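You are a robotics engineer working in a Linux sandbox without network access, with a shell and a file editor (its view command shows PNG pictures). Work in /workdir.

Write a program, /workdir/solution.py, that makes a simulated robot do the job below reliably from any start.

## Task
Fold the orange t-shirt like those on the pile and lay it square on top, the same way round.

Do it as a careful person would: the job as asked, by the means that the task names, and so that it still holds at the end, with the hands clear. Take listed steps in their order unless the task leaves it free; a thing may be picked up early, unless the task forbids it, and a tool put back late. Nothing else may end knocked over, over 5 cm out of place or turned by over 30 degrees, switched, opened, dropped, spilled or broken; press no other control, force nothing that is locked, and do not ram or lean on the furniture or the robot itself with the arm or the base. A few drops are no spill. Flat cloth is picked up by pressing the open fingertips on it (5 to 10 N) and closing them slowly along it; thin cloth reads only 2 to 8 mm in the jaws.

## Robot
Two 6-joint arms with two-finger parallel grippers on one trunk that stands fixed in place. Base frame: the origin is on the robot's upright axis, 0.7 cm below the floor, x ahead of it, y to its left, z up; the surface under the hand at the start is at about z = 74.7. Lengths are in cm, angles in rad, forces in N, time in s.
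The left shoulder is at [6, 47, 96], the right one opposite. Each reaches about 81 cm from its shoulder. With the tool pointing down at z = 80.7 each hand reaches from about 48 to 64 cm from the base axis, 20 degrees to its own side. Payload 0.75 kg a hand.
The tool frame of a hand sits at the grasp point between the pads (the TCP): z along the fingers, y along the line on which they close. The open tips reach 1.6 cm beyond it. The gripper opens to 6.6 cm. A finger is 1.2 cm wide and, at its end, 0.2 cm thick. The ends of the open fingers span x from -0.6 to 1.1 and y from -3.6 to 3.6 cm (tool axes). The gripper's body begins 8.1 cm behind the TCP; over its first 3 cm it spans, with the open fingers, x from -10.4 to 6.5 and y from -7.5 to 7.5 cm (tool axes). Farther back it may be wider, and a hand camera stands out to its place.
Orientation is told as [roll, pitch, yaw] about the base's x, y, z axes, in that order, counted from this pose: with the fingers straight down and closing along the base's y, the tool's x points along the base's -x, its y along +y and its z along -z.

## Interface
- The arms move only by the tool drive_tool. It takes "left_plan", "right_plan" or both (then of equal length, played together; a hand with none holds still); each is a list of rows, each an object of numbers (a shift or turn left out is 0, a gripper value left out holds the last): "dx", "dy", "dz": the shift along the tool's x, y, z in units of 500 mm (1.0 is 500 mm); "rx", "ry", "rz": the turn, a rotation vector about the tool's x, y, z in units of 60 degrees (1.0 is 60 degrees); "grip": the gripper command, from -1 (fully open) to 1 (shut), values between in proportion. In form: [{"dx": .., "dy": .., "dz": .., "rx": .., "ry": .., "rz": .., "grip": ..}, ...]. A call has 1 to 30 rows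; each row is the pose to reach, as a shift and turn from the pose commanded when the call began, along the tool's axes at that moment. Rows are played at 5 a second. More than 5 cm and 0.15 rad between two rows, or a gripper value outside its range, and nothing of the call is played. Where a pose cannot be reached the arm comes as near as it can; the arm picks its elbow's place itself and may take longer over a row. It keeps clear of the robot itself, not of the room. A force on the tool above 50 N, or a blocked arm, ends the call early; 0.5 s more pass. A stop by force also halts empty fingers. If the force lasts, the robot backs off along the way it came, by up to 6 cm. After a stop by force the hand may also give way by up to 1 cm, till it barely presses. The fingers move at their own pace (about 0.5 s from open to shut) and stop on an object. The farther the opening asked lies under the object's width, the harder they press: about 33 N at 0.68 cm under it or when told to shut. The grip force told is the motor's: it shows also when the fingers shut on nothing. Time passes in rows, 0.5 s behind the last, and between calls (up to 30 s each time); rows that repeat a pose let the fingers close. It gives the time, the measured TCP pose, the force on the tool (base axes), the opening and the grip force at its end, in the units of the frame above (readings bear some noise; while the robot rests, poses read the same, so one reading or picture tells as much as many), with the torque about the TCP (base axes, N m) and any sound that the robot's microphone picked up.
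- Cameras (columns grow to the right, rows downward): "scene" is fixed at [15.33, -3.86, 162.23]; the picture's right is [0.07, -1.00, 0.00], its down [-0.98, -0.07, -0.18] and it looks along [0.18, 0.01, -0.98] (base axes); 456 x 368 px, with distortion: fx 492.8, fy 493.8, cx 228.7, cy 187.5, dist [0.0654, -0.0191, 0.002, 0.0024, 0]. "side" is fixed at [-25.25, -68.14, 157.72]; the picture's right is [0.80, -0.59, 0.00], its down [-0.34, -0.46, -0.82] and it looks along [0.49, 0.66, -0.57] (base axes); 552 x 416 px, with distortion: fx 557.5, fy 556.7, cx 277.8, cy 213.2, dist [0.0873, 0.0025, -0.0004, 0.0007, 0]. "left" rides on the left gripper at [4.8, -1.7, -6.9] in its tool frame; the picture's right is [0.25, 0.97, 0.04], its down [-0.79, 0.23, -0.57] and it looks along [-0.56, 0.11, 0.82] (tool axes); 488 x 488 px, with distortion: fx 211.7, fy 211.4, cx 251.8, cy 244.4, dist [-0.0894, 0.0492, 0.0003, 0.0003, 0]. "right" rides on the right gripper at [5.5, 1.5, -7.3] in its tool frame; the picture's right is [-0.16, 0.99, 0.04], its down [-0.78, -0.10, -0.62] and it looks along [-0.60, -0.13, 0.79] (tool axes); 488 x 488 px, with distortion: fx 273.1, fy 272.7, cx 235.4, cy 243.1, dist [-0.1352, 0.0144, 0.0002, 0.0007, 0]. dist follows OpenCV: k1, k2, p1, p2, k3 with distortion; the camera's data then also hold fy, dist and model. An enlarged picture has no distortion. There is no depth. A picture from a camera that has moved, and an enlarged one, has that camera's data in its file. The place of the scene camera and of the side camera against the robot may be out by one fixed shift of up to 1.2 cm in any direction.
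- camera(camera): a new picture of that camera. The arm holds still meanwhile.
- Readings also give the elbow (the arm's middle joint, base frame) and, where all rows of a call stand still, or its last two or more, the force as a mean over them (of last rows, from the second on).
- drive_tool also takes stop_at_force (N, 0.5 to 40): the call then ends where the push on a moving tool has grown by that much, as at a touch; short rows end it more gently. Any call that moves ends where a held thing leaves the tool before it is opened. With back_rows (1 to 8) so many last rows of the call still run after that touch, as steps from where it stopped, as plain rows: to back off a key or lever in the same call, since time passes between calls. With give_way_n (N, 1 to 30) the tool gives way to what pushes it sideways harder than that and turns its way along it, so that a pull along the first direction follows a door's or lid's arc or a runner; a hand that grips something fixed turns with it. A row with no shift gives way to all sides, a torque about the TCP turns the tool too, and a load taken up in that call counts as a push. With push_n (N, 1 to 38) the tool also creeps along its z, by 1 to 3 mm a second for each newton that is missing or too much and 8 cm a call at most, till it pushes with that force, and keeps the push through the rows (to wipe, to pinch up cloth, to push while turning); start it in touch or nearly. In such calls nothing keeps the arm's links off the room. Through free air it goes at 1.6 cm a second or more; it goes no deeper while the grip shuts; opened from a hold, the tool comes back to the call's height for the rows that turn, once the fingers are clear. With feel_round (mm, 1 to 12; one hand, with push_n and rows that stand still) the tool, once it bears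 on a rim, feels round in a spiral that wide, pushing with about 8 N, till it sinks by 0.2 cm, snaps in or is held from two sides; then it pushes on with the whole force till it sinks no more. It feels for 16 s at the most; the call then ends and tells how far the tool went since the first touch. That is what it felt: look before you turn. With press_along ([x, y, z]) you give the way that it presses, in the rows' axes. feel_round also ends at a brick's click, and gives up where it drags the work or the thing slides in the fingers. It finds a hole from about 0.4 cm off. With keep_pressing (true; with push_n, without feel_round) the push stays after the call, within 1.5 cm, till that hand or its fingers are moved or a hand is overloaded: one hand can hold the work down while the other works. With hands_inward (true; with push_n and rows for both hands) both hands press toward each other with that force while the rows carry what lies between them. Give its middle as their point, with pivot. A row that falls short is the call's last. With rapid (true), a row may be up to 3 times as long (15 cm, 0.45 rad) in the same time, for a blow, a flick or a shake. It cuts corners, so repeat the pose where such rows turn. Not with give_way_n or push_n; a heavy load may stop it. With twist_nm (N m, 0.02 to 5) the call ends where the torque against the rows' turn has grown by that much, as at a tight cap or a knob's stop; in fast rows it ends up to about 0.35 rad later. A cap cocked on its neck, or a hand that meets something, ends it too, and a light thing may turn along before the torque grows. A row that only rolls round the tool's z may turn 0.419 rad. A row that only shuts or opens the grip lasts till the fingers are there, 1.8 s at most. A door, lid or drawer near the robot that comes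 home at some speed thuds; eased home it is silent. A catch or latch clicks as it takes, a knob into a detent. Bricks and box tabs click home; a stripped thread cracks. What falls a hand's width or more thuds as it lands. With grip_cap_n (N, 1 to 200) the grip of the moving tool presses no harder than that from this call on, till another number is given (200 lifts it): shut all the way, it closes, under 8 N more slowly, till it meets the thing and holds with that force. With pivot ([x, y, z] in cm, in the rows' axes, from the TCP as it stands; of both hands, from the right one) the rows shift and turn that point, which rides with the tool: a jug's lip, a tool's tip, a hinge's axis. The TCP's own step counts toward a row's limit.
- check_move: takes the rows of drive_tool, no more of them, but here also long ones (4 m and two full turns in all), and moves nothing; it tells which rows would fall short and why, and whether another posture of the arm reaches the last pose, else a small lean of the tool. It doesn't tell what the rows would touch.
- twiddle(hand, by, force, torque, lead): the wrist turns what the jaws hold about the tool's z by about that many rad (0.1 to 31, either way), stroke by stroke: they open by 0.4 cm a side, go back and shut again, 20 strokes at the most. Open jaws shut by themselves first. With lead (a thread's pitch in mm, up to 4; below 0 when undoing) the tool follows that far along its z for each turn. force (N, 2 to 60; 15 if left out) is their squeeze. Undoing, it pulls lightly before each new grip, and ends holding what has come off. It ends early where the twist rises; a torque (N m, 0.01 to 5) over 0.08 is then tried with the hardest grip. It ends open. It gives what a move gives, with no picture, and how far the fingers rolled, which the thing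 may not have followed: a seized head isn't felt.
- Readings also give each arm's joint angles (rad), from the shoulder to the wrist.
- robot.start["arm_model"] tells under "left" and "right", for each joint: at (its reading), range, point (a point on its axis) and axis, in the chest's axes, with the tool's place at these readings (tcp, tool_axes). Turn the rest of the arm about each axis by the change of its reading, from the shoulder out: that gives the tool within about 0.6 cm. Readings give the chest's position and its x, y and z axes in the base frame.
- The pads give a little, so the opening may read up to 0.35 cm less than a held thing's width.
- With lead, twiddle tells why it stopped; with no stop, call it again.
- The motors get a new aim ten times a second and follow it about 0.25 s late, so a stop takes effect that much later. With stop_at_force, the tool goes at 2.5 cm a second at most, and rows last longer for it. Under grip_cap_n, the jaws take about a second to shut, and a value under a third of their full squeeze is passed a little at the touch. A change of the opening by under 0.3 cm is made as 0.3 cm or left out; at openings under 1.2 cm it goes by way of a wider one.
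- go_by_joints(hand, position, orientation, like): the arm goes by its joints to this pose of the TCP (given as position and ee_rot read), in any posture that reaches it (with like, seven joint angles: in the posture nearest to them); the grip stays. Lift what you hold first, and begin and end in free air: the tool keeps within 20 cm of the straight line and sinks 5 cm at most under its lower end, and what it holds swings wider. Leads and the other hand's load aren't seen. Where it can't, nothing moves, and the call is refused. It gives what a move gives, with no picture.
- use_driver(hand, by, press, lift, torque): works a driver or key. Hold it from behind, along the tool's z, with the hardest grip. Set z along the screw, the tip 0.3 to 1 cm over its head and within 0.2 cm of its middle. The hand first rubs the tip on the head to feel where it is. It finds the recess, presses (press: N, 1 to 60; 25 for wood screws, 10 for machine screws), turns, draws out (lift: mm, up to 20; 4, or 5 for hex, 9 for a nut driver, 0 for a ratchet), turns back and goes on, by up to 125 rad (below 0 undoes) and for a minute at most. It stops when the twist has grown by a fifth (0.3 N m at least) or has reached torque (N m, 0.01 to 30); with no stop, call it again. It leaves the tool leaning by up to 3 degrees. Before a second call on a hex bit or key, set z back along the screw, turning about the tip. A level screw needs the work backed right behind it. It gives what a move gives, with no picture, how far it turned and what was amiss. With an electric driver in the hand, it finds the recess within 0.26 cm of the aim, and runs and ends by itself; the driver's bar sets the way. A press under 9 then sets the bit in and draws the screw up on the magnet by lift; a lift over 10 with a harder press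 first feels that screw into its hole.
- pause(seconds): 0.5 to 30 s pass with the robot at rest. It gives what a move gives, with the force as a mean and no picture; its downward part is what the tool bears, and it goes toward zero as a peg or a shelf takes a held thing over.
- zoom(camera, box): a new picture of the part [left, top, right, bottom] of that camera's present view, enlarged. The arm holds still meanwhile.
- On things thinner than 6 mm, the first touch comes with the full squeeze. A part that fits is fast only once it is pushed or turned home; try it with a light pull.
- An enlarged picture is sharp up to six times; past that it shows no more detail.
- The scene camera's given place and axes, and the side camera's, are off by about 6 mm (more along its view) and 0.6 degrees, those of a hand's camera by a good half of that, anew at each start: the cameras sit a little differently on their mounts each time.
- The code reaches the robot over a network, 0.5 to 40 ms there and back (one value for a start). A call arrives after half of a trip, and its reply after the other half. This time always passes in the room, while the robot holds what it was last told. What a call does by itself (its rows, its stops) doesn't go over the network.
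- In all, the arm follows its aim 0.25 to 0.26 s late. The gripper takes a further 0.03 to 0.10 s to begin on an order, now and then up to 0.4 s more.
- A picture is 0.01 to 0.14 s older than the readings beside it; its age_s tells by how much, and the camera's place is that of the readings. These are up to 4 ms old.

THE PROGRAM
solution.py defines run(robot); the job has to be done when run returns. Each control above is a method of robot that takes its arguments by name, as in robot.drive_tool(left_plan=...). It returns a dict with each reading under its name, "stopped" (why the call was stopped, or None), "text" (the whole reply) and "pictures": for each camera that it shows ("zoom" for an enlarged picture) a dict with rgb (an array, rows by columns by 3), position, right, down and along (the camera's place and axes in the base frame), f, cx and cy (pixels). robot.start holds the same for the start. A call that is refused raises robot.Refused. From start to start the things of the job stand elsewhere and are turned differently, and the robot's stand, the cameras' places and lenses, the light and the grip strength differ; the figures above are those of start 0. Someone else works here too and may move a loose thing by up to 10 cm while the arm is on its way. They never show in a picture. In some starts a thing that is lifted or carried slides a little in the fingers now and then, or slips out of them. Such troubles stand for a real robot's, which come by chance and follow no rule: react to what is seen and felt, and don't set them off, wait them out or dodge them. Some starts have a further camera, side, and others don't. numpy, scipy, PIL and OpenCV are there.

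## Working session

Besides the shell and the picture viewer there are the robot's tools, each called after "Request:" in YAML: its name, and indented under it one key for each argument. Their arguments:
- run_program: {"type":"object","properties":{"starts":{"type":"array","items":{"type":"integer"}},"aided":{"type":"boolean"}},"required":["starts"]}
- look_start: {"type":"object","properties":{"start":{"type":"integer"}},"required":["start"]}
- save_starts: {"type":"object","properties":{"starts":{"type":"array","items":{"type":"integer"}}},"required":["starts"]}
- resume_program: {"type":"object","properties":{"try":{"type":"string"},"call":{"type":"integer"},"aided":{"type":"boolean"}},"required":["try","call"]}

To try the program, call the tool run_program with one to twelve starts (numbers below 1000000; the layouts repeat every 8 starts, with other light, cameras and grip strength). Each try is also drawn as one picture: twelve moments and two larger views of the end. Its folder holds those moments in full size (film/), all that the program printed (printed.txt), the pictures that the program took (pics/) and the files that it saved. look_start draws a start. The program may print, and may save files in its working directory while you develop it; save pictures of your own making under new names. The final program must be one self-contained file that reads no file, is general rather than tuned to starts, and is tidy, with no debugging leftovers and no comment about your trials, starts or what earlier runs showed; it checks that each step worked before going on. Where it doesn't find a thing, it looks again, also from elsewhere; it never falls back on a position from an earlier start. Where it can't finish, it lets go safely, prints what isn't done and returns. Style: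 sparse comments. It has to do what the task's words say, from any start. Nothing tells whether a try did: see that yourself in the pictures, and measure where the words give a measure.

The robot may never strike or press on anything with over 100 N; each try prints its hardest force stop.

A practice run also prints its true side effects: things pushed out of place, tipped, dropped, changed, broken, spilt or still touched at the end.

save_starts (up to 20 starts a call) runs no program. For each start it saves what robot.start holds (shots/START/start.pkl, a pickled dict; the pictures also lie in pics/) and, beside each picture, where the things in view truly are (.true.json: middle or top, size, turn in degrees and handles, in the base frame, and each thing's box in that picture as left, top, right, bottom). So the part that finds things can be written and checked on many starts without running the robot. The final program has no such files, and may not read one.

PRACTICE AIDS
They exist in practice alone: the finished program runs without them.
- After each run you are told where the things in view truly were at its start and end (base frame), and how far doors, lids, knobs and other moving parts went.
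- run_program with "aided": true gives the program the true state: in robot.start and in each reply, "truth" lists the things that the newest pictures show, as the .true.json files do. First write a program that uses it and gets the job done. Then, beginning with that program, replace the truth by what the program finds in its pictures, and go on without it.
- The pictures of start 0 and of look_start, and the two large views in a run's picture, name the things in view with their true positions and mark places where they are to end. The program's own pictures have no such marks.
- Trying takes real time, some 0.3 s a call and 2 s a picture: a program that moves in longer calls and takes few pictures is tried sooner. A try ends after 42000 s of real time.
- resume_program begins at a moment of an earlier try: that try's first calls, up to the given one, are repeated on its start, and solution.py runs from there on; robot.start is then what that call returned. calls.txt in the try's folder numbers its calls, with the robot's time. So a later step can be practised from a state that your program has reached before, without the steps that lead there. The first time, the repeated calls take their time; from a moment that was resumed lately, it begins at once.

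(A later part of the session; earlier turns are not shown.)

```bash
cd /workdir/dev; cat shirt.py unfold.py fold.py
```

```text
# Half of the flat shirt: along (from the neck towards the collar's side) and across.
NAPE, NECK, SHOULDER, CUFF, UNDERCUFF, ARMPIT, HEM, HEM_MIDDLE = HALF = np.array(
    [[-1.5, 0], [0, 5.3], [-4.8, 14.7], [-14, 26.3], [-21, 21], [-19.8, 17], [-46.6, 16.5], [-46.6, 0]])
ROOM = np.array([[0, 27], [-22, 27], [-22, 17], HEM])


class Pose:
    """Where the shirt lies: its neck, and the heading from the hem to the neck."""

    def __init__(self, x, y, angle):
        self.origin, self.angle, self.axes = np.array([x, y]), wrap(angle), frame(angle)

    def world(self, points):
        return self.origin + np.asarray(points) @ self.axes

    def local(self, points):
        return (np.asarray(points) - self.origin) @ self.axes.T

    def shifted(self, ahead, aside=0, spin=0):
        return Pose(*self.world([ahead, aside]), self.angle + spin)

    def arc(self, goal, spin):
        """Poses on the arc that leads to a point while turning by spin, its heading in their frame, and its curvature."""
        course, length = heading(goal - self.origin) - spin / 2, distance(goal, self.origin) / np.sinc(spin / 2 / np.pi)
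        poses = [Pose(*self.origin + t * length * np.sinc(t * spin / 2 / np.pi) * frame(course + t * spin / 2)[0], self.angle + t * spin)
                 for t in np.linspace(0, 1, int(max(length / 1.5, abs(spin) / .11)) + 2)]
        return poses, course - self.angle, spin / max(length, .1)


def along(corners, side=1):
    """Points one centimetre apart on a run of the half outline, each with its outward normal."""
    rows = []
    for a, b in zip(corners, corners[1:]):
        count = max(1, int(round(distance(a, b))))
        rows += [[a + (b - a) * (i + .5) / count, unit(b - a)[::-1] * [1, -1]] for i in range(count)]
    return np.array(rows) * [1, side]


def misfit(sight, pose, marks):
    """Distance of each mark from the outline, the more where the outline faces another way."""
    points, normals = pose.world(marks[:, 0]), marks[:, 1] @ pose.axes
    facing = (sample(sight.depth, points - normals) - sample(sight.depth, points + normals)) / 2
    return np.hypot(sample(sight.depth, points), 2 * (1 - facing))


def refine(sight, pose, marks):
    x = [*pose.origin, pose.angle]
    for noise in (2, .8):
        x = least_squares(lambda x: sample(sight.depth, Pose(*x).world(marks[:, 0])), x, loss='cauchy', f_scale=noise,
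                          x_scale=[1, 1, .04], diff_step=1e-3, max_nfev=30).x
    return Pose(*x)


class Side:
    """One side of the shirt, from its hem corner to its cuff; sign is that of its across values."""

    def __init__(self, pose, sign, cuff, hem, sleeve):
        self.pose, self.sign, self.cuff, self.hem, self.sleeve = pose, sign, cuff, hem, sleeve


def find_sides(sight):
    """Stretches of the outline that run straight from a corner to an armpit and on round a sleeve."""
    ring = ndimage.gaussian_filter1d(outline(sight.mask), 2, axis=0, mode='wrap')
    sides = []
    for tip in sight.tips():
        for way in (1, -1):
            run = np.roll(ring, -np.argmin(distance(ring, tip)), 0)[::way]
            lengths = np.cumsum(distance(run, np.roll(run, 1, 0)))
            run = np.column_stack([np.interp(np.arange(0, 60, .5), lengths, values) for values in run.T])
            seam = run[10:36]
            axis = np.linalg.svd(seam - seam.mean(0))[2][0]
            axes = frame(heading(axis * np.sign(axis @ (seam[-1] - seam[0]))))
            sign = -np.sign(np.sum(sample(sight.depth, seam + axes[1]) - sample(sight.depth, seam - axes[1])))
            corner = seam.mean(0) + axes[0] * ((tip - seam.mean(0)) @ axes[0])
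            pose = Pose(*(corner - HEM * [1, sign] @ axes), heading(axes[0]))
            a, c = (pose.local(run) * [1, sign]).T
            top = 44 + np.argmax((c + .25 * a)[44:105])
            armpit = np.argmax(c[42:74] - c[32:64] > 3) + 32
            straight = np.ptp(c[10:36]) < 1.5 and -5 < c[0] - HEM[1] < 2.5
            sleeve = c[armpit + 10] - c[armpit] > 3 and top - armpit < 44 and 21 < c[top] < 33 and -28 < a[top] < -7
            if straight and sleeve and all(distance(run[top], s.cuff) > 4 or s.sign != sign for s in sides):
                sides.append(Side(pose, sign, run[top], tip, run[top + 10]))
    return sides


class Body:
    """A shirt whose hem and side seams lie flat; lists hold its left and its right part, seen from the hem."""

    def __init__(self, sight, pose, marks):
        self.pose = pose
        ring = outline(sight.mask)
        a, c = pose.local(ring).T
        self.hems = [ring[np.argmax(s * c - a - 99 * (a > -36))] for s in (1, -1)]
        self.cuffs = [ring[np.argmax(s * c + .25 * a - 99 * (a < -28))] for s in (1, -1)]
        self.spans = abs(pose.local(self.cuffs)[:, 1])
        shoulders = np.concatenate([along([NECK, SHOULDER], s) for s in (1, -1)])
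        self.lacking = -sample(sight.depth, pose.world(shoulders[:, 0])).reshape(2, -1).mean(1)
        tops = sight.ends_at(pose, np.outer((1, -1), (4, 5, 6, 12, 13, 14)).ravel(), -24)[:, 0].reshape(2, 2, 3).mean(2)
        self.slopes = tops[:, 0] - tops[:, 1]
        self.surplus = area(sight.mask & ~morph(polygon(pose.world([*ROOM, *ROOM[::-1] * [1, -1]])), cv2.MORPH_DILATE, 2))
        self.fit = np.mean(misfit(sight, pose, marks) < 1.8) - self.surplus / 200


def find_body(sight):
    """The flat body between two corners that lie a hem's width apart, or None."""
    marks = np.concatenate([along([ARMPIT - [6, 0], HEM, HEM_MIDDLE], s) for s in (1, -1)])
    bodies = []
    for left, right in permutations(sight.tips(), 2):
        if 26 < distance(left, right) < 39:
            angle = heading(left - right) - np.pi / 2
            bodies.append(Body(sight, refine(sight, Pose(*(left + right) / 2 - HEM[0] * frame(angle)[0], angle), marks), marks))
    return max((body for body in bodies if body.fit > .55), key=lambda body: body.fit, default=None)
HANG = 55
HEM_SPAN = 28
APART = np.array([.5, -.5])


class Spreader(Bench):
    """Getting the shirt to lie open and face down, its hem towards the robot."""

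    def grip_at(self, sight, tip):
        way = sight.inward(tip, 5)
        return tip + BITE * way, way

    def spare(self, hand, sight, tip):
        """How well the hand gets to a tip; negative if it cannot pinch there, or has kept missing there."""
        spot, way = self.grip_at(sight, tip)
        hopeless = (depth_inside(self.table, spot) < 1.5 or depth_inside(self.pile.corners(), [spot, spot - 5 * way]).max() > -4.5
                    or sum(distance(spot, miss) < 3.5 for miss in self.misses) > 2)
        return -1 if hopeless or self.pinch_rot(hand, spot, way) is None else 71 - distance(spot, hand.shoulder[:2])

    def trail(self, hand, sight, tip):
        """Lift the shirt by one tip and lower it halfway, so that its lowest tip lies free; gives the way it went."""
        self.pinch({hand: self.grip_at(sight, tip)}, gap=5.6)
        start, way = np.array([max(self.near_edge(0) + 16, 40), -4 * hand.side]), np.array([0, hand.side])
        rot = upright(hand.outward(start))
        self.carry(*({hand: pose} for pose in (
            (hand.pos + 22 * UP, upright(hand.yaw)), (at(start, self.z + HANG + 6), rot), (None, None),
            (at(start, self.z + HANG - 1), rot), (at(start + 25 * way, self.z + HANG - 24), rot))))
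        return way

    def drop(self, hand, way):
        self.carry({hand: (at(hand.pos[:2] + (10 if hand is self.left else 2) * way, self.z + 9), None)})
        self.let_go([hand], JAWS)
        self.lead = -way

    def pair(self, xs, ys, heights):
        """Poses of both hands with their fingertips at these places over the table."""
        places = np.broadcast_arrays(xs, ys, heights)
        return {h: (np.array([x, y, self.z + TIP + height]), upright(h.turned)) for h, x, y, height in zip(self.hands, *places)}

    def line_of_hands(self):
        return wrap(heading(self.left.pos - self.right.pos) - np.pi / 2)

    def wheel(self, centre, span, height, angle=0):
        """Raise both hands and turn the line between them, till it runs across that heading."""
        a, b = (h.pos[:2] for h in self.hands)
        first, last = np.array([*(a + b) / 2, distance(a, b), self.line_of_hands()]), np.array([*centre, span, angle])
        stages = [{}, {}, {}, {}]
        for hand in self.hands:
            shares = np.array([0, .3, .65, 1])
            spots = [p[:2] + hand.side * p[2] / 2 * frame(p[3])[1] for p in first + np.outer(shares, last - first)]
            rolls = np.interp(shares, (0, 1), [wrap(hand.yaw - hand.outward(spots[0])), wrap(hand.turned - hand.outward(spots[-1]))])
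            for stage, spot, roll, level in zip(stages, spots, rolls, (14, .72 * height, height, height)):
                stage[hand] = at(spot, max(hand.pos[2], self.z + TIP + level)), upright(hand.outward(spot) + roll)
        self.carry(*stages)

    def lay_taut(self):
        """Stretch the held shirt between the hands and lay it down towards the robot."""
        for hand in self.hands:
            hand.turned = np.clip(wrap(hand.yaw - self.line_of_hands() + hand.side * .6), -1.1, 1.1) - hand.side * .6
        self.wheel((57, 0), 38, 42)
        for span in np.arange(42, 58, 3):
            self.carry(self.pair(57, span * APART, 42))
            reached = distance(self.left.seen_pos, self.right.seen_pos)
            log('span %.1f reached %.1f' % (span, reached))  #D
            if span - reached > 2.6:
                break
        self.peek('taut')  #D
        ys, near = (reached - 1) * APART, max(self.near_edge(-25, 25) + 4, 28.5)
        self.carry(*(self.pair(x, ys, height) for x, height in ((70, 39), (58, 27), (near + 6, 6), (near + 1, 3), (near, 1.8))), rapid=True)
        self.let_go(self.hands)
        self.lead = np.array([1, 0])

    def spread(self, hand, sight, tip):
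        """Hold the shirt by this tip and by the one that then hangs lowest, and lay it down taut."""
        other = self.right if hand is self.left else self.left
        self.park([other])
        way = self.trail(hand, sight, tip)
        sight = self.glance('trail')
        tip = min(sight.tips(), key=lambda p: p @ way)
        if self.spare(other, sight, tip) < 0 or distance(tip, hand.pos[:2]) < 14:
            return self.drop(hand, way)
        self.pinch({other: self.grip_at(sight, tip)}, gap=5.6)
        self.lay_taut()

    def take_tips(self, sight, tips):
        """Pinch the first tip with the left hand and the second with the right; False if they cannot."""
        ahead, abreast = unit(tips[0] - tips[1])
        if abreast < -.25 or min(self.spare(h, sight, tip) for h, tip in zip(self.hands, tips)) < 0:
            return False
        grips = {h: self.grip_at(sight, tip) for h, tip in zip(self.hands, tips)}
        if abreast < .35:
            near = self.right if ahead > 0 else self.left
            self.pinch({near: grips.pop(near)}, gap=5.2)
            self.carry({near: (near.pos + [1, 8 * near.side, 5], None)})
        self.pinch(grips, gap=5.2)
        return True

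    def lay_by_hem(self):
        """Hang the shirt from its hem corners, swing it out and lay it down towards the robot."""
        for hand in self.hands:
            hand.turned = np.copysign(np.pi / 2, wrap(hand.yaw - self.line_of_hands()))
        x = self.hem_line + 2.8
        self.wheel((54, 0), HEM_SPAN + 1.5, 52)
        self.peek('hung')  #D
        path = (54, 52), (54, 52), *[(69.5, 49.5)] * 2, (57.5, 32.5), (x + 5, 6.5), (x + 1, 3.5)
        self.carry(*(self.pair(x, (HEM_SPAN + .03 * height) * APART, height) for x, height in path), step=5.3, rapid=True)
        self.rig.steer(self.pair(x, HEM_SPAN * APART, 1.5), step=2)

    def change_hands(self):
        """Set the hem down along the line between the arms, and let each hand take the other's corner."""
        xs = np.array([54, max(self.near_edge(-3, 20) + 5, 30)])
        for hand, x in zip(self.hands, xs):
            out = hand.outward((x, -2))
            hand.turned = out + np.clip(np.copysign(np.pi / 2, wrap(hand.yaw - self.line_of_hands())) - np.pi / 2 - out, -2.4, 2.4)
        self.wheel((xs.mean(), 19), np.ptp(xs), 46, -np.pi / 2)
        self.carry(self.pair(xs, 22, 21), self.pair(xs, 3, 5), self.pair(xs, -2, 1.8))
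        self.let_go(self.hands)
        sight = self.look('across')
        tips = [min(sight.tips(), key=lambda tip: distance(tip, (x, -5))) for x in (xs[1] - 3, xs[0] + 3)]
        expect(distance(*tips) > 20 and self.take_tips(sight, tips), 'the hem corners do not lie free')

    def open_out(self, face_up):
        """With the hem corners in hand, lay the shirt flat on its front."""
        if not face_up:
            self.lay_by_hem()
        if face_up or self.glance('face').face_up:
            self.change_hands()
            self.lay_by_hem()
        self.rig.move({h: [(None, None, opening(2.5)), (h.pos + [-1.5, 3.5 * h.side, .5], None)] for h in self.hands}, step=1.2)
        self.let_go(self.hands)
        self.lead = np.array([1, 0])

    def loosen(self, sight, sides):
        """One step towards two known corners that the hands can take."""
        def nearer(tip):
            return max(self.hands, key=lambda h: self.spare(h, sight, tip) + .01 * h.side * tip[1])

        def handy(tips):
            return [tip for tip in tips if self.spare(nearer(tip), sight, tip) > 0]
        cuffs, tips = handy(side.cuff for side in sides), handy(sight.tips()) or handy(outline(sight.mask)[::4 * SCALE])
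        expect(tips, 'the shirt lies out of reach', Failed)
        if self.lead is None and not cuffs:
            hand = self.left if self.spare(self.left, sight, tips[0]) > 3 else nearer(tips[0])
            return self.drop(hand, self.trail(hand, sight, tips[0]))
        tip = cuffs[0] if cuffs else max(tips[:5], key=lambda t: t @ self.lead)
        self.spread(nearer(tip), sight, tip)
TAPER = 1.2


class Folder(Spreader):
    """Folding the open shirt: both sides in, then the hem up to the collar."""

    def fold_over(self, hands, creases, targets, heights, way, rots):
        """Carry the pinched edges over their creases to the targets, and wipe them flat there."""
        for share, rounds in ((1, 2), (.35, 1), (0, 1)):
            spots, levels = targets + share * (creases - targets), heights + share * (.85 * distance(creases, targets) + .3)
            self.rig.steer({h: h.touching(at(xy, self.z + level), rot) for h, xy, level, rot in zip(hands, spots, levels, rots)}, rounds, step=2)
            self.check_hold(hands)
            log('over', [(h.fingertips - at(xy, self.z)).round(1).tolist() for h, xy in zip(hands, spots)])  #D
        self.peek('over')  #D
        wipes = [min(5, 1.4 * (73.5 - distance(xy, h.shoulder[:2]))) for h, xy in zip(hands, targets)]
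        self.rig.move({h: [(h.pos + at(.3 * way, 0), rot, opening(2.5)), (h.pos + at(wipe * way, .6), rot)]
                       for h, rot, wipe in zip(hands, rots, wipes)}, step=.9)
        self.peek('wiped')  #D
        self.rig.move({h: [(h.pos + 10 * UP, rot)] for h, rot in zip(hands, rots)})

    @property
    def fold_line(self):
        return (self.pile.width + FOLDED.width) / 4 - .45

    def fold_sleeve(self, hand, sight, pose, height):
        """Fold a side in by its sleeve, taken as near to the shoulder as the hand can carry it over."""
        way, line = -hand.side * pose.axes[1], self.fold_line
        places = np.arange(-12.5, -19, -.5)
        edges = abs(sight.sides_at(pose, places)[:, self.hands.index(hand)])
        for place, edge in zip(places, edges):
            flap = min(edge - 3.2, 20.5) - line
            spot, crease, target = (pose.world([[place - .3 * i, hand.side * (line + (1 - i) * flap)]]) for i in range(3))
            if edge > edges.max() - 3 and distance(target[0], hand.shoulder[:2]) < 72:
                break
        log('sleeve', hand.side, pose.local(spot), line, target)  #D
        self.pinch({hand: (spot[0], way)}, gap=5)
        self.fold_over([hand], crease, target, height, way, [upright(2 * pose.angle - hand.yaw, .5)])
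        self.park([hand])

    def fold_corners(self, pose):
        """With the sleeves folded in, let the hem corners follow."""
        sight, line = self.look('half'), self.fold_line - TAPER
        edges = abs(sight.sides_at(pose, range(-19, -5)))
        log('half', edges.T[:, ::2].round(1).tolist(), line + TAPER)  #D
        expect(abs(np.median(edges, 0) - self.fold_line).max() < 2.2, 'a sleeve is not folded in')
        ring, hem = pose.local(outline(sight.mask)), sight.ends_at(pose, (7, -7), -35)[:, 1]
        for hand, end in zip(self.hands, hem):
            way = -hand.side * pose.axes[1]
            tip = ring[np.argmax(ring @ [-.8, hand.side])] * [1, hand.side]
            if tip[1] < line + 3:
                continue
            held = tip + [1.9, -2.8]
            spot, target = (pose.world([[a, hand.side * c]]) for a, c in (held, (end + 2.8, 2 * line - held[1])))
            log('corner', hand.side, pose.local(spot), pose.local(target))  #D
            self.pinch({hand: (spot[0], way)})
            self.fold_over([hand], (spot + target) / 2, target, 1.9, way, [turn(.45 * hand.side * at(pose.axes[0], 0)) @ upright(pose.angle)])
            self.park([hand])

    def fold_hem(self, pose):
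        sight = self.look('strip')
        places = np.arange(-43, -5)
        slope, offset = np.polyfit(places[9:] + 20, sight.sides_at(pose, places[9:]).mean(1), 1)
        pose = pose.shifted(-20, offset, .6 * slope)
        pose = pose.shifted(sight.ends_at(pose, np.arange(-7, 8), 0)[:, 0].reshape(3, 5).max(1)[::2].mean())
        edges = sight.sides_at(pose, places)
        widths = edges[:, 0] - edges[:, 1]
        span = max(widths[1:5].mean() - 5.6, 9.6)
        across = edges[1:5].mean() + span * APART
        hems = sight.ends_at(pose, across, -30)[:, 1]
        log('strip', pose.origin, np.degrees(pose.angle), 'widths', widths[::3], 'middles', edges.mean(1)[::3], 'hems', hems)  #D
        expect(abs(widths[-18:].mean() - self.pile.width) < 2.5 and widths.max() < self.pile.width + 3 and widths[2:].min() > 13,
               'the sides are not folded to width')
        held, way = np.column_stack([hems + 3.7, across]), pose.axes[0]
        held[:, 0] += np.maximum(0, self.near_edge(-6, 6) + 5.6 - pose.world(held)[:, 0])

        # The hands stand back to back; they lean, if the robot's front lets them, so that the outer fingers scrape up every layer.
        lean = np.clip((pose.world(held)[:, 0].min() - 28.6) / 10, -.25, .12)
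        rots = {h: upright(pose.angle + 1.45 * h.side, -.22) for h in self.hands}
        self.pinch({h: (spot, way) for h, spot in zip(self.hands, pose.world(held))}, 5.2,
                   {h: turn(-lean * at(pose.axes[1], 0)) @ rot for h, rot in rots.items()})
        self.peek('hem')  #D
        held[:, 1] += APART
        ends = np.column_stack([.3 - held[:, 0] + hems.mean(), held[:, 1] - across.mean() + edges[-18:].mean()])

        # The hands reach the collar only once the strip has been drawn nearer by its raised hem.
        def raised(shift):
            return {h: h.touching(at(spot, self.z + 22), rots[h]) for h, spot in zip(self.hands, pose.world(held + [shift, 0]))}
        self.carry(raised(8), step=2.5)
        self.rig.steer(raised(-2), step=2)
        self.peek('drawn')  #D
        drawn = np.mean([p[0] - pose.local(h.fingertips[:2])[0] for h, p in zip(self.hands, held)]) + 10.2
        n0 = self.tee.get('neck', 0) if self.tee else 0  #D
        seen = np.median(self.glance('drawn').ends_at(pose, range(-7, 8), -19)[:, 0]) + .65
        log('drawn', drawn, 'true', self.tee and distance(n0, self.tee['neck']), 'seen', seen)  #D
        pose = pose.shifted(np.clip(seen, -drawn - 1.5, -drawn + 1.5))
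        self.fold_over(self.hands, pose.world((held + ends) / 2), pose.world(ends), (3.4, 3.4), way, rots.values())
        return pose
```

```bash
cd /workdir/dev; cat vision.py; cat exp.py shim.py known.py | cut -c1-300; cat t_st.py
```

```text
SCALE = 5
X_MAX, X_MIN, Y_MAX, Y_MIN = 88, 12, 64, -72
GRID = np.stack(np.meshgrid(X_MAX - np.arange((X_MAX - X_MIN) * SCALE) / SCALE,
                            Y_MAX - np.arange((Y_MAX - Y_MIN) * SCALE) / SCALE, indexing='ij'), -1).astype('f4')


def to_world(pixels):
    return np.array([X_MAX, Y_MAX]) - np.asarray(pixels, float)[..., ::-1] / SCALE


def to_pixels(xy):
    return ((np.array([X_MAX, Y_MAX]) - np.asarray(xy, float)) * SCALE)[..., ::-1]


def sample(image, xy):
    p = to_pixels(xy)
    return ndimage.map_coordinates(image, [np.atleast_1d(p[..., 1]), np.atleast_1d(p[..., 0])], order=1, mode='nearest')


def disc(radius):
    size = 2 * int(round(radius * SCALE)) + 1
    return cv2.getStructuringElement(cv2.MORPH_ELLIPSE, (size, size))


def morph(mask, operation, radius):
    return cv2.morphologyEx(mask.astype('u1'), operation, disc(radius)) > 0


def blur(image, cm):
    return cv2.GaussianBlur(image.astype('f4'), (0, 0), cm * SCALE)


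def polygon(points):
    image = np.zeros(GRID.shape[:2], 'u1')
    cv2.fillPoly(image, [np.round(to_pixels(points) * 16).astype('i4')], 1, shift=4)
    return image > 0


def blobs(mask, least):
    labels, count = ndimage.label(mask)
    sizes = np.bincount(labels.ravel(), minlength=count + 1)
    return [labels == i for i in np.argsort(-sizes) if i and sizes[i] >= least * SCALE ** 2]


def area(mask):
    return mask.sum() / SCALE ** 2


def outline(mask):
    contour = max(cv2.findContours(mask.astype('u1'), cv2.RETR_EXTERNAL, cv2.CHAIN_APPROX_NONE)[0], key=len)
    return to_world(contour[:, 0])


def project(tile, rays):
    depth = np.maximum(rays @ np.float32(tile['along']), 1e-3)
    return [np.float32(rays @ np.float32(tile[axis]) / depth * tile['f'] + tile[centre]) for axis, centre in (('right', 'cx'), ('down', 'cy'))]


class View:
    """Enlarged pictures from one camera place, with the correction of that place."""

    def __init__(self, tiles, tool=None):
        self.tiles, self.tool = tiles, tool
        self.origin = np.array(tiles[0]['position'], float)
        self.pivot = self.origin if tool is None else tool[0]
        self.spread = np.repeat([.012, .9] if tool is None else [.07, .4], 3)
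        self.error = np.zeros(6)

    def place(self, error=None):
        error = self.error if error is None else error
        spin = turn(error[:3])
        return self.pivot + spin @ (self.origin - self.pivot) + error[3:], spin

    def ground(self, rays, z, error=None):
        centre, spin = self.place(error)
        rays = rays @ spin.T
        return centre[:2] + rays[:, :2] * (z - centre[2]) / rays[:, 2:]

    def rays(self, xy, z, error=None):
        centre, spin = self.place(error)
        return (np.column_stack([xy, np.full(len(xy), z)]) - centre) @ spin

    def flat(self, z):
        """The picture laid onto the level z, and where it shows that level."""
        rays = self.rays(GRID.reshape(-1, 2), z).astype('f4')
        free = np.ones(len(rays), bool)
        if self.tool is not None:
            pos, rot = self.tool
            fingers = np.cross(rot[:, 1], pos + rot @ [1.5, 0, TIP + .2] - self.origin)
            free = rays @ fingers * (rot[:, 0] @ fingers) > 0
        total, weight = np.zeros((*GRID.shape[:2], 3), 'f4'), np.zeros(GRID.shape[:2], 'f4')
        for tile in self.tiles:
            u, v = project(tile, rays.reshape(total.shape))
            rows, columns = tile['rgb'].shape[:2]
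            inside = np.clip(np.minimum(np.minimum(u, columns - 1 - u), np.minimum(v, rows - 1 - v)) - 1, 0, 30)
            rgb = cv2.remap(cv2.GaussianBlur(tile['rgb'], (0, 0), .6), u, v, cv2.INTER_LINEAR).astype('f4')
            inside *= free.reshape(weight.shape) & (rgb.max(2) > 2)
            shared = (inside > 0) & (weight > 0)
            if shared.sum() > 200:
                rgb *= total[shared].sum(0) / (rgb[shared] * weight[shared, None]).sum(0)
            total += rgb * inside[..., None]
            weight += inside
        return total / np.maximum(weight, 1e-6)[..., None], weight > 0

    def find_grain(self, z):
        rgb, seen = self.flat(z)
        seen = seen & (rgb.max(2) > 40)
        red = chroma(rgb)[..., 0]
        bare = morph(seen & (abs(red - np.median(red[seen])) < .17), cv2.MORPH_ERODE, .8)

        def mean(image, cm):
            return blur(image * bare, cm) / (blur(bare, cm) + 1e-4)
        grey = np.log(rgb.mean(2) + 4)
        grain = (mean(grey, .16) - mean(grey, .8)) * bare
        self.grain, self.bare, self.rgb = grain / np.sqrt(mean(grain ** 2, 2.4) + 1e-5), bare, rgb

    def classify(self, z, table):
        """Which parts of the level z show cloth, the print's green, or bare table."""
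        self.rgb, seen = self.flat(z)
        self.seen = seen = morph(seen, cv2.MORPH_ERODE, .4)
        tint, light = chroma(self.rgb), self.rgb.max(2)
        sample = seen & table & (light > 40)
        if area(sample) < 50:
            self.cloth = self.green = self.print = self.clear = sample & False
            return
        wood = sample & (tint[..., 0] < np.percentile(tint[sample, 0], 25) + .12)
        self.green = sample & (tint[..., 0] < min(np.median(tint[wood, 0]) - .15, .02)) & (tint[..., 1] > .35)
        tint -= np.median(tint[wood], 0)
        red = sample & (tint[..., 0] > .25)
        orange = np.median(tint[red], 0) if area(red) > 30 else np.array([.4, .4])
        weights = orange * [1, .25]
        share = tint @ (weights / (weights @ orange))
        cloth = morph(seen & (share > .55) & (tint[..., 0] > .12), cv2.MORPH_OPEN, .2)
        self.green = morph(morph(self.green, cv2.MORPH_CLOSE, .6), cv2.MORPH_OPEN, .4) & morph(cloth, cv2.MORPH_DILATE, 5)
        self.cloth = ndimage.binary_fill_holes(morph(cloth | self.green, cv2.MORPH_CLOSE, .3))
        self.print = morph(self.cloth & ~cloth, cv2.MORPH_OPEN, 1)
        self.clear = seen & ~self.cloth & (abs(share) < .55) & (light > .35 * np.median(light[wood]))

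    def weave(self, patch, levels):
        """The cloth's fine pattern as it would look on a patch of each level; zero where the view does not show it."""
        greys = [np.log(tile['rgb'][..., :2].sum(2, dtype='f4') + 8) for tile in self.tiles]
        coarse = .3 * self.tiles[0]['f'] / distance(self.origin, at(patch.mean((0, 1)), levels[0]))
        patterns = [cv2.GaussianBlur(grey, (0, 0), .8) - cv2.GaussianBlur(grey, (0, 0), coarse) for grey in greys]
        for z in levels:
            rays, image = np.float32(self.rays(patch.reshape(-1, 2), z)).reshape(*patch.shape[:2], 3), 0
            for tile, pattern in zip(self.tiles, patterns):
                part = cv2.remap(pattern, *project(tile, rays), cv2.INTER_LINEAR)
                image = np.where(part != 0, part, image)
            yield image / np.sqrt(cv2.GaussianBlur(image ** 2, (0, 0), 2.4) + 1e-6)

    def features(self):
        image = np.clip(128 + 45 * self.grain, 0, 255).astype('u1')
        points, looks = cv2.SIFT_create(contrastThreshold=.02, edgeThreshold=30).detectAndCompute(image, self.bare.astype('u1'))
        return to_world(np.reshape([p.pt for p in points], (-1, 2)) - .25), looks


def match_features(a, b):
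    """Rough pairs of table points, found however far the views are off."""
    (spots_a, looks_a), (spots_b, looks_b) = a, b
    if min(len(spots_a), len(spots_b)) < 10:
        return np.zeros((0, 2, 2))
    pairs = np.reshape([(spots_a[m.queryIdx], spots_b[m.trainIdx]) for m, n in cv2.BFMatcher().knnMatch(looks_a, looks_b, k=2)
                        if m.distance < .85 * n.distance], (-1, 2, 2))
    pairs = pairs[np.linalg.norm(pairs[:, 0] - pairs[:, 1], axis=1) < 16]
    if len(pairs) < 12:
        return pairs[:0]
    good = cv2.findHomography(pairs[:, 0], pairs[:, 1], cv2.RANSAC, .45)[1]
    return pairs[good[:, 0] > 0] if good is not None and good.sum() >= 12 else pairs[:0]


def match_patches(a, b, reach):
    """Exact pairs of table points in two views that agree to within reach."""
    h, w, r = 12, 20, int(reach * SCALE)
    shared = cv2.blur((a.bare & b.bare).astype('f4'), (2 * w + 1, 2 * h + 1))
    pairs = []
    for row in range(h + r, shared.shape[0] - h - r, 16):
        for column in range(w + r, shared.shape[1] - w - r, 24):
            if shared[row, column] < .9:
                continue
            score = cv2.matchTemplate(b.grain[row - h - r:row + h + r + 1, column - w - r:column + w + r + 1],
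                                      a.grain[row - h:row + h + 1, column - w:column + w + 1], cv2.TM_CCOEFF_NORMED)
            _, best, _, (u, v) = cv2.minMaxLoc(score)
            if best < .65 or not (0 < u < 2 * r and 0 < v < 2 * r):
                continue
            n = score[v - 1:v + 2, u - 1:u + 2]
            mixed = (n[2, 2] + n[0, 0] - n[0, 2] - n[2, 0]) / 4
            bend = np.array([[n[1, 0] + n[1, 2] - 2 * best, mixed], [mixed, n[0, 1] + n[2, 1] - 2 * best]])
            if np.linalg.det(bend) > 1e-5:
                fine = np.linalg.solve(bend, [(n[1, 0] - n[1, 2]) / 2, (n[0, 1] - n[2, 1]) / 2])
                pairs.append(to_world([[column, row], np.array([column + u - r, row + v - r]) + fine]))
    return np.reshape(pairs, (-1, 2, 2))


def adjust(free, links, z, z_spread, noise):
    """Correct the free views' places and the table's height so that paired points coincide."""
    links = [(a, b, a.rays(pairs[:, 0], z), b.rays(pairs[:, 1], z)) for a, b, pairs in links if len(pairs) >= 3]
    if not links:
        return z

    def residuals(x):
        errors = {v: x[6 * i:6 * i + 6] for i, v in enumerate(free)}
        gaps = []
        for a, b, rays_a, rays_b in links:
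            rays = b.rays(a.ground(rays_a, x[-1], errors.get(a)), x[-1], errors.get(b))
            gaps.append((rays * rays_b[:, 2:] / rays[:, 2:] - rays_b)[:, :2])
        gaps = np.concatenate(gaps) / [noise, 3 * noise]
        gaps /= np.sqrt(1 + soft * np.sum(gaps ** 2, axis=1, keepdims=True) ** power)
        return np.concatenate([gaps.ravel(), *[errors[v] / v.spread for v in free], [(x[-1] - z) / z_spread]])
    x = np.concatenate([*[v.error for v in free], [z]])
    for soft, power in ((1, .5), (.25, .9)):
        x = least_squares(residuals, x, x_scale='jac', max_nfev=20, ftol=1e-4).x
    for i, v in enumerate(free):
        v.error = x[6 * i:6 * i + 6]
    return x[-1]


def register(free, known, z, z_spread, rough=True):
    """Bring views into line with each other and with known ones; gives the table's height and the matched points."""
    couples = [(a, b) for i, a in enumerate(free) for b in known + free[:i]]
    for view in free:
        view.find_grain(z)
    if rough:
        found = {view: view.features() for view in known + free}
        adjust(free, [(a, b, match_features(found[a], found[b])) for a, b in couples], z, z_spread, .2)
    for reach, noise in ((2.5, .1), (1.2, .05)):
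        for view in free:
            view.find_grain(z)
        links = [(a, b, match_patches(a, b, reach)) for a, b in couples]
        z = adjust(free, links, z, z_spread, noise)
    for view in free:
        view.find_grain(z)
    return z, links
def main(robot):
    job, sight = begin(robot); L, R = job.hands; rig = job.rig; z = job.z
    job.hem_lays = 1
    job.advance(sight)
    job.snap('end', 'scene', at(job.pile.centre, z + 7), 32)
    job.park([R]); job.watch(L, (44, 20, 88), at(job.pile.centre, z + 6)); job.snap('end', 'left', at(job.pile.centre, z + 6), 32)
class Shim:
    def __init__(self, robot):
        self._r = robot
        self.start = {'chest position': [0, 0, 96], **robot.start}
        self.start['arm_model'] = {n: {'point': [None, [6, 47 * s, 0]]} for n, s in (('left', 1), ('right', -1))}
        self.start['pictures'] = {k: {'rgb': np.zeros(s)} for k, s in (('scene', (368, 456)), ('left', (488, 488)), ('right', (488, 488)), ('side', (416, 552)))}
        log('start keys', list(robot.start))
    def __getattr__(self, k): return getattr(self._r, k)


def run(robot):
    try: main(Shim(robot))
    except Exception:
        import traceback; log(traceback.format_exc()); print(traceback.format_exc()[-150:])
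    pickle.dump(TRACK, open('track.pkl', 'wb')); log('real', time.time() - T0)
def begin(robot, covered=False):
    job = Job(robot); job.covered = covered
    job.table = np.array([[10.65, -66.34], [71.57, -73.91], [85.09, 34.78], [24.16, 42.35]]); job.top = polygon(job.table); job.z = 74.020; job.rig.floor = job.z - .6
    job.pile = Block([46.55, -44.95], -1.4106, 21.91, 20.69, 5.00); p = Block([46.55, -44.95], -1.4106, 21.91, 20.69, 5.00); job.home = Pose(*p.centre, p.angle)
    job.known = V = job.shoot(PILE_STATIONS)
    for v, e in zip(V, [[-0.0156, 0.0106, -0.008, 0.3273, 1.0813, 0.292], [-0.0318, 0.0254, 0.0198, 0.09, -0.0699, 0.3713], [0.0531, -0.0202, -0.0018, -0.1502, 0.2476, -0.4101], [-0.0341, 0.0192, 0.0167, -0.1463, -0.1497, 0.2532], [0.0489, -0.021, 0.005, -0.0444, 0.2009, -0.2915], [-0.0418, 0.0208, 
    return job, job.interpret(V, 'survey')
exec(open('/workdir/dev/off.py').read())
rows=[]
for a in sys.argv[1:]:
  for D in sorted(glob.glob(f'/workdir/runs/{a}*')):
    fs=sorted(glob.glob(D+'/look*.pkl'),key=lambda f:int(f.split('/look')[1].split('_')[0]))
    for i,f in enumerate(fs):
        if not f.endswith('_top.pkl') or 'pushed' in fs[i-1]: continue
        b=[g for g in fs[:i] if 'packet' in g or 'turned' in g][-1]; H=[]
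        for g in (b,f):
            d=pickle.load(open(g,'rb')); V=load_views(d); p=d['pile']; pose=Pose(*p['centre'],p['angle']); H.append(relief(V,d['z'],pose))
        T=H[1]-H[0]; inner=(abs(PATCH)<np.array([p['length'],p['width']])/2-2.8).all(-1)
        print(f[14:],'cover %.2f'%(T[inner]>.7).mean(),'thick',np.percentile(T[inner],[2,10,50,90,99]),'bare',np.percentile(H[0][inner],[1,50,99])-p['height'])
        rgb=V[0].flat(d['z']+7.5)[0]; px=to_pixels(pose.world(PATCH*1.25)).astype('f4'); rgb=cv2.remap(rgb,px[...,0],px[...,1],cv2.INTER_CUBIC).clip(0,255).astype('u1')[...,::-1].copy()
        cv2.putText(rgb,D[14:].replace('start',''),(2,12),0,.45,(255,255,255),1)
        C=lambda h,m: cv2.applyColorMap((h/m*255).clip(0,255).astype('u1'),cv2.COLORMAP_TURBO)
        rows.append(np.vstack([rgb,C(H[1],12),C(T,6)]))
cv2.imwrite('/workdir/m.png',np.hstack(rows))
```

```bash
cd /workdir/dev; cat t_full.py mock.py; cat off.py ed.py summ.sh lg.sh both.sh snaps.py show.py
```

```text
import sys; sys.path.insert(0,'/workdir/dev')
from mock import *
ns=load(); J=ns['Job']
H=ns['HALF']; F=np.vstack([H,H[::-1]*[1,-1]])
A=F.copy(); A[:,1]=A[:,1].clip(None,9.5); B=A.copy(); B[:,1]=B[:,1].clip(-9.5); P=B.copy(); P[:,0]=P[:,0].clip(-22.6); T=F.copy(); T[:,0]=T[:,0].clip(None,-14)
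D=np.vstack([H[:7],[[-14,-26.3]],H[2::-1]*[1,-1]])
PILES=list(zip([(49.4,-36.4),(48.4,-26.4),(41.8,-33.2),(47,-44.6),(38.6,-38),(53.8,-19.7),(50.9,-34.5),(42.7,-45.1)], [24,-36,41,-83,48,-2,18,33]))
def state(poly):
    m.shapes=[(np.array(poly,float),ORANGE)] if poly is not None else []; m.tee=dict(name='orange t-shirt',top_z=76,corners=[[0,0,0]],own_corners=[],neck=[49,39,0],lies_open=.5)
def after(name,then):
    f=getattr(J,name)
    def g(self,*a,**k):
        r=f(self,*a,**k); then(self,*a); return r
    setattr(J,name,g)
after('trail',lambda s,h,*a: state(np.array([[40,-6],[48,6],[46,24],[34,24],[33,6]])*[1,h.side]))
def taut(s):
    m.n+=1; state(place((D-D[6])*[1,-1],[28.5,-26],.65) if m.n==1 else place(T,[14.5,0],np.pi))
after('lay_taut',taut)
def hem(s):
    m.k+=1; state(place(F,[73,m.y],m.a))
    if m.k==1: m.shapes.append((np.array([[58+4*np.cos(a),4*np.sin(a)] for a in np.arange(0,6.2,.3)]),(160,200,80)))
after('lay_by_hem',hem)
f0=J.look
def lk(self,tag,*a):
    if tag=='across': state([[27,-5],[57,-5],[56,25],[28,25]])
    return f0(self,tag,*a)
J.look=lk
S=np.array([[0,9.5],[-20,9.5],[-44,17],[-46.6,10]]); S=np.vstack([S,S[::-1]*[1,-1]])
after('fold_sleeve',lambda s,*a: state(place(S,[73,m.y],m.a)))
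after('fold_corners',lambda s,*a: state(place(B,[73,m.y],m.a)))
after('fold_hem',lambda s,*a: state(place(P,[60,m.y],m.a)))
def sl(self,hand,p,*a):
    if hand.side<0: a,b=p; m.pile=(b.origin-2*ns['unit'](b.origin-a.origin),b.angle)
def tw(self,p,g,spin): b=ns['Pose'](*g,p.angle+.8*spin); state(place(P,b.world([11.3,0]),b.angle))
after('tow',tw)
after('slide',sl)
def mp(self,l):
    f1(self,l); m.j+=1; return (1,2*(k%3-1)) if m.j==1 else (0,0)
f1=J.misplacement; J.misplacement=mp
after('lay_on_pile',lambda s,*a: state(None))
after('push_pile',lambda s,*a: setattr(m,'pile',(s.pile.centre*1.,s.pile.angle)))
for k in map(int,sys.argv[1]):
    print('layout',k); m=Mock(); m.n=m.k=m.j=0; m.y=2*(k%3-1); m.a=.04*(k%3-1); m.pile=np.array(PILES[k][0]),np.radians(PILES[k][1]); state([[40,0],[56,2],[58,18],[42,20]]); ns['run'](m)
"""Kinematic stand-in for the robot: only for catching Python errors and refused rows."""
import pickle, numpy as np, cv2, os, sys
from scipy.spatial.transform import Rotation as Rot
DOWN = np.diag([-1., 1., -1.])
sys.path.insert(0,'/workdir/dev'); from ik import ik, LIM
import traceback
def where(): return [f'{f.name}:{f.lineno}' for f in traceback.extract_stack() if f.filename=='solution.py' and f.name not in ('play','move','carry','run','main','steer')]
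class Refused(Exception): pass
class Mock:
    Refused = Refused
    def __init__(self, k=0):
        self.start = pickle.load(open(f'/workdir/shots/{k}/start.pkl', 'rb')); s = self.start
        self.z = 74.2; self.clock = 0
        self.pose = {h: [np.array(s[h + '_position']), Rot.from_euler('xyz', s[h + '_ee_rot']).as_matrix() @ DOWN, -1.] for h in ('left', 'right')}
        self.mount = {}; self.q = {h: ik(h, *self.pose[h][:2]) for h in self.pose}; self.said = set()
        for h in self.pose:
            p, R, _ = self.pose[h]; c = s['pictures'][h]
            self.mount[h] = {k: R.T @ (np.array(c[k]) - (p if k == 'position' else 0)) for k in ('position', 'right', 'down', 'along')}
        rng = np.random.default_rng(0); n = cv2.GaussianBlur(rng.normal(size=(1200, 1800)).astype('f4'), (0, 0), 9, sigmaY=2.); n /= n.std()
        self.wood = (np.array([200, 170, 120]) * (1 + .05 * n[..., None])).astype('f4')
        self.wood[~self.poly([[22, -60], [80, -60], [80, 48], [22, 48]])] = 60
        self.pile = np.array([48., -36]), .4
        self.shapes = []; self.tee = None; self.on_release = lambda: None
    def say(self, *a):
        k = (a[0], a[1], str(where()))
        if k not in self.said: self.said.add(k); print(*a, where())
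    def px(self, p): return ((np.array([110, 90]) - np.asarray(p, float)) * 10)[..., ::-1]
    def poly(self, p):
        m = np.zeros((1200, 1800), 'u1'); cv2.fillPoly(m, [self.px(p).astype('i4')], 1); return m > 0
    def reply(self, **kw):
        r = dict(stopped=None, text='', clock=self.clock); r.update(kw)
        for h, (p, R, g) in self.pose.items():
            q = p.copy(); q[2] = max(q[2], self.z + 1.6 * -R[2, 2])
            r.update({h + '_position': q.tolist(), h + '_ee_rot': Rot.from_matrix(R @ DOWN.T).as_euler('xyz').tolist(), h + '_finger_gap': max(.4, 3.3 * (1 - g)), h + '_contact_force': [0, 0, 0]})
        return r
    def drive_tool(self, left_plan=None, right_plan=None, **o):
        stopped = None; released = False
        if left_plan and right_plan: assert len(left_plan) == len(right_plan)
        for h, plan in (('left', left_plan), ('right', right_plan)):
            if not plan: continue
            assert 1 <= len(plan) <= 30
            p0, R0, g0 = self.pose[h]; sh = np.array([6, 47 if h == 'left' else -47, 96]); k = 3 if o.get('rapid') else 1
            for row in plan:
                p = p0 + R0 @ np.array([row['dx'], row['dy'], row['dz']]) * 50; R = R0 @ Rot.from_rotvec(np.array([row['rx'], row['ry'], row['rz']]) * np.pi / 3).as_matrix()
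                assert np.linalg.norm(p - self.pose[h][0]) <= 5 * k and Rot.from_matrix(R.T @ self.pose[h][1]).magnitude() <= (.419 if np.allclose(p, self.pose[h][0], atol=1e-6) and np.allclose(R[:, 2], self.pose[h][1][:, 2], atol=1e-6) else .15 * k) and abs(row['grip']) <= 1, (h, p, self.pose[h][0], Rot.from_matrix(R.T @ self.pose[h][1]).magnitude())
                if np.linalg.norm(p - 20 * R[:, 2] - sh) > 60.2: self.say('out of reach', h, p)
                q = ik(h, p, R, self.q[h]); bad = (q < LIM[:, 0] + .02) | (q > LIM[:, 1] - [0, 0, 0, .1, .05, .1]) | (abs(q) > 2.95)
                if bad[[0, 1, 3, 4, 5]].any(): self.say('limit', h, np.flatnonzero(bad) + 1, p.round(), q.round(2))
                if abs(q[4]) < .2: self.say('singular', h, p.round(), q.round(2))
                if abs(q - self.q[h]).max() > .6: self.say('fast', h, p.round(), q.round(2))
                self.q[h] = q
                self.pose[h] = [p, R, row['grip']]
                if o.get('stop_at_force') and p[2] < self.z + 1.6: stopped = 'force'; break
            released |= g0 > .9 and self.pose[h][2] < .5
        self.clock += len(left_plan or right_plan) * .2 + .5
        if released: self.on_release()
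        return self.reply(stopped=stopped)
    def go_by_joints(self, hand, position, orientation):
        self.pose[hand][:2] = np.array(position), Rot.from_euler('xyz', orientation).as_matrix() @ DOWN; self.q[hand] = ik(hand, *self.pose[hand][:2]); return self.reply()
    def zoom(self, camera, box):
        c = dict(self.start['pictures'][camera])
        if camera in self.pose:
            p, R, _ = self.pose[camera]; c.update({k: R @ v + (p if k == 'position' else 0) for k, v in self.mount[camera].items()})
        w, h = 2 * (box[2] - box[0]), 2 * (box[3] - box[1]); f, cx, cy = 2 * c['f'], 2 * (c['cx'] - box[0]), 2 * (c['cy'] - box[1])
        u, v = np.meshgrid(np.arange(w), np.arange(h)); d = ((u - cx) / f)[..., None] * np.array(c['right']) + ((v - cy) / f)[..., None] * np.array(c['down']) + np.array(c['along']); e = np.array(c['position'])
        def hit(z): return e[:2] + d[..., :2] * ((z - e[2]) / np.minimum(d[..., 2], -.01))[..., None]
        tex = self.wood.copy()
        for pts, col in self.shapes: tex[self.poly(pts)] = col
        q = self.px(hit(self.z)).astype('f4'); rgb = cv2.remap(tex, q[..., 0], q[..., 1], cv2.INTER_LINEAR, borderValue=(60, 60, 60))
        ce, a = self.pile; A = np.array([[np.cos(a), np.sin(a)], [-np.sin(a), np.cos(a)]])
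        for hh in (0, 1.4, 2.8, 4.2, 5.6):
            l = (hit(self.z + hh) - ce) @ A.T; rgb[(abs(l) < [10.8, 9.7]).all(-1)] = (200, 105, 45)
        rgb[np.linalg.norm(l - [-3.6, 0], axis=-1) < 4.3] = (160, 200, 80)
        out = dict(rgb=rgb.clip(0, 255).astype('u1'), f=f, cx=cx, cy=cy, **{k: c[k] for k in ('position', 'right', 'down', 'along')})
        return self.reply(pictures={'zoom': out}, truth=[self.tee] if self.tee else [])
    def camera(self, camera):
        r = self.zoom(camera, [0, 0, 244, 244]); r['pictures'][camera] = r['pictures']['zoom']; return r
ORANGE = (200, 105, 45)
HALF = np.array([[0, 5.5], [-3.5, 15], [-9, 23.5], [-17, 19], [-15, 15.5], [-43, 16]]); FLAT = np.vstack([HALF, HALF[::-1] * [1, -1]])
DIAG = np.vstack([HALF, [[-15, -16], [-9, -23.5], [-3.5, -15], [0, -5.5]]])
def place(p, xy, a): return np.array(p) @ np.array([[np.cos(a), np.sin(a)], [-np.sin(a), np.cos(a)]]) + xy
def load():
    os.makedirs('/tmp/mock', exist_ok=True); os.chdir('/tmp/mock'); ns = {}; exec(compile(open('/workdir/solution.py').read(), 'solution.py', 'exec'), ns); return ns
import os,sys,glob; os.makedirs('/tmp/mock',exist_ok=True); os.chdir('/tmp/mock')
for _f in ('motion','vision','scene','shirt','job'): exec(compile(open(f'/workdir/dev/{_f}.py').read(),_f+'.py','exec'))
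def load_views(d):
    V=[]
    for tiles,tool,e in d['views']:
        v=View([{**t,'rgb':cv2.imdecode(t['rgb'],1)} for t in tiles],tool); v.error=e; V.append(v)
    return V
def load_look(f,full=False):
    d=pickle.load(open(f,'rb')); p=d['pile']; d['pile']=Block(p['centre'],p['angle'],p['length'],p['width'],p['height'])
    if full:
        V=load_views(d); top=polygon(d['table'])
        for v in V: v.classify(d['z'],top)
        s=Sight(V,d['z'],top,d['pile'])
    else:
        s=Sight.__new__(Sight); s.mask=np.unpackbits(d['mask']).reshape(GRID.shape[:2])>0; s.area=area(s.mask)
        s.depth=blur(ndimage.distance_transform_edt(s.mask)-ndimage.distance_transform_edt(~s.mask),.3)/SCALE
    d['im']=cv2.imread(f[:-3]+'jpg'); d['tee']=next((t for t in d['truth'] if 'own_corners' in t),None)
    if not full:
        c=chroma(d['im'][...,::-1]); s.green=morph((c[...,0]<-.02)&(c[...,1]>.2),cv2.MORPH_CLOSE,.6)&s.mask
    return s,d
def line(im,pts,col,closed=True): cv2.polylines(im,[np.round(to_pixels(pts)*16).astype('i4')],closed,col,1,cv2.LINE_AA,4)
def dot(im,p,col,r=2): cv2.circle(im,tuple(np.round(to_pixels(p[:2])).astype(int).tolist()),r,col,-1)
def sheet(ims,cols,sc=1,box=(52,-26)):
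    ims=[cv2.resize(i[30:360,(64-box[0])*5:(64-box[1])*5],None,fx=sc,fy=sc,interpolation=cv2.INTER_AREA if sc<1 else cv2.INTER_CUBIC) for i in ims]; ims+=[ims[0]*0]*(-len(ims)%cols)
    cv2.imwrite('/workdir/m.png',np.vstack([np.hstack(ims[i:i+cols]) for i in range(0,len(ims),cols)]))
def text(im,s,row=0): cv2.putText(im,s,(66,48+18*row),0,.55,(255,255,255),3); cv2.putText(im,s,(66,48+18*row),0,.55,(0,0,0),1)
def sub(f,a,b):
    f='/workdir/dev/'+f; s=open(f).read(); assert s.count(a)==1,(f,a,s.count(a)); open(f,'w').write(s.replace(a,b))
#!/bin/bash
for k in $(ls -d /workdir/runs/$1*); do echo $(basename $k | sed 's/.*start//'): $(awk '/^LOOK/{if ($3=="open"||$3=="survey") printf "%s ", $5; else if ($3!="trail" && $3!="face" && $3!="drawn") printf "%s ", $3} /^DO /{printf "%s ", ($2=="loosen")?"L":($2=="lay_taut")?"C":($2=="open_out")?"H":$2} /^SETBACK|^MISSED|^FAILED|^DONE|Error/{printf "[%s] ", $0} /^real/{printf "%.0fmin", $2/60}' $k/log.txt); done
#!/bin/bash
grep -v " 1[12][0-9]\.\] err\|^ snap\|^start keys\|^VAR" /workdir/runs/$1*/log.txt | cut -c1-${2:-200}
#!/bin/bash
# both.sh RUN start snap-regex px cols : looks and snaps on one sheet
cd /workdir/dev; python3 show.py ${SC:-1} ${LC:-4} $1:$2:${LK:-*}; cp ../m.png ../m1.png; python3 snaps.py $1_start$2 "$3" $4 $5; python3 - <<'F'
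import cv2,numpy as np
a=cv2.imread('/workdir/m1.png'); b=cv2.imread('/workdir/m.png'); w=max(a.shape[1],b.shape[1]); cv2.imwrite('/workdir/m.png',np.vstack([np.pad(i,((0,0),(0,w-i.shape[1]),(0,0))) for i in (a,b)]))
F
import sys,glob,cv2,numpy as np,re
fs=[f for d in sys.argv[1].split(',') for f in sorted(glob.glob(f'/workdir/runs/{d}*/snap*.jpg')) if re.search(sys.argv[2],f.split('/')[-1])]; n=int(sys.argv[3]); cols=int(sys.argv[4])
ims=[]
for f in fs:
    im=cv2.resize(cv2.imread(f),(n,n),interpolation=cv2.INTER_AREA); cv2.putText(im,f.split('/')[-2].split('start')[-1]+' '+f.split('snap')[-1][:-4],(2,12),0,.45,(255,255,255),1); ims.append(im)
ims+=[ims[0]*0]*(-len(ims)%cols); cv2.imwrite('/workdir/m.png',np.vstack([np.hstack(ims[i:i+cols]) for i in range(0,len(ims),cols)]))
exec(open('/workdir/dev/off.py').read())
# show.py scale cols RUN:start:n ...
ims=[]; x1,x0,y1,y0=(float(v) for v in os.environ.get('BOX','80,20,30,-30').split(','))
for a in sys.argv[3:]:
    r,k,n=a.split(':')
    for f in sorted(glob.glob(f'/workdir/runs/{r}_*start{k}/look{n if not n.isdigit() else "%02d"%int(n)}*.jpg')):
        im=cv2.imread(f)[int((88-x1)*5):int((88-x0)*5),int((64-y1)*5):int((64-y0)*5)]; sc=float(sys.argv[1]); im=cv2.resize(im,None,fx=sc,fy=sc,interpolation=cv2.INTER_CUBIC if sc>1 else cv2.INTER_AREA)
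        s=f.split('start')[-1].replace('/look',' ')[:-4]; cv2.putText(im,s,(2,14),0,.5,(255,255,255),3); cv2.putText(im,s,(2,14),0,.5,(0,0,0),1); ims.append(im)
cols=int(sys.argv[2]); print(len(ims)); ims+=[ims[0]*0]*(-len(ims)%cols)
cv2.imwrite('/workdir/m.png',np.vstack([np.hstack(ims[i:i+cols]) for i in range(0,len(ims),cols)]))
```

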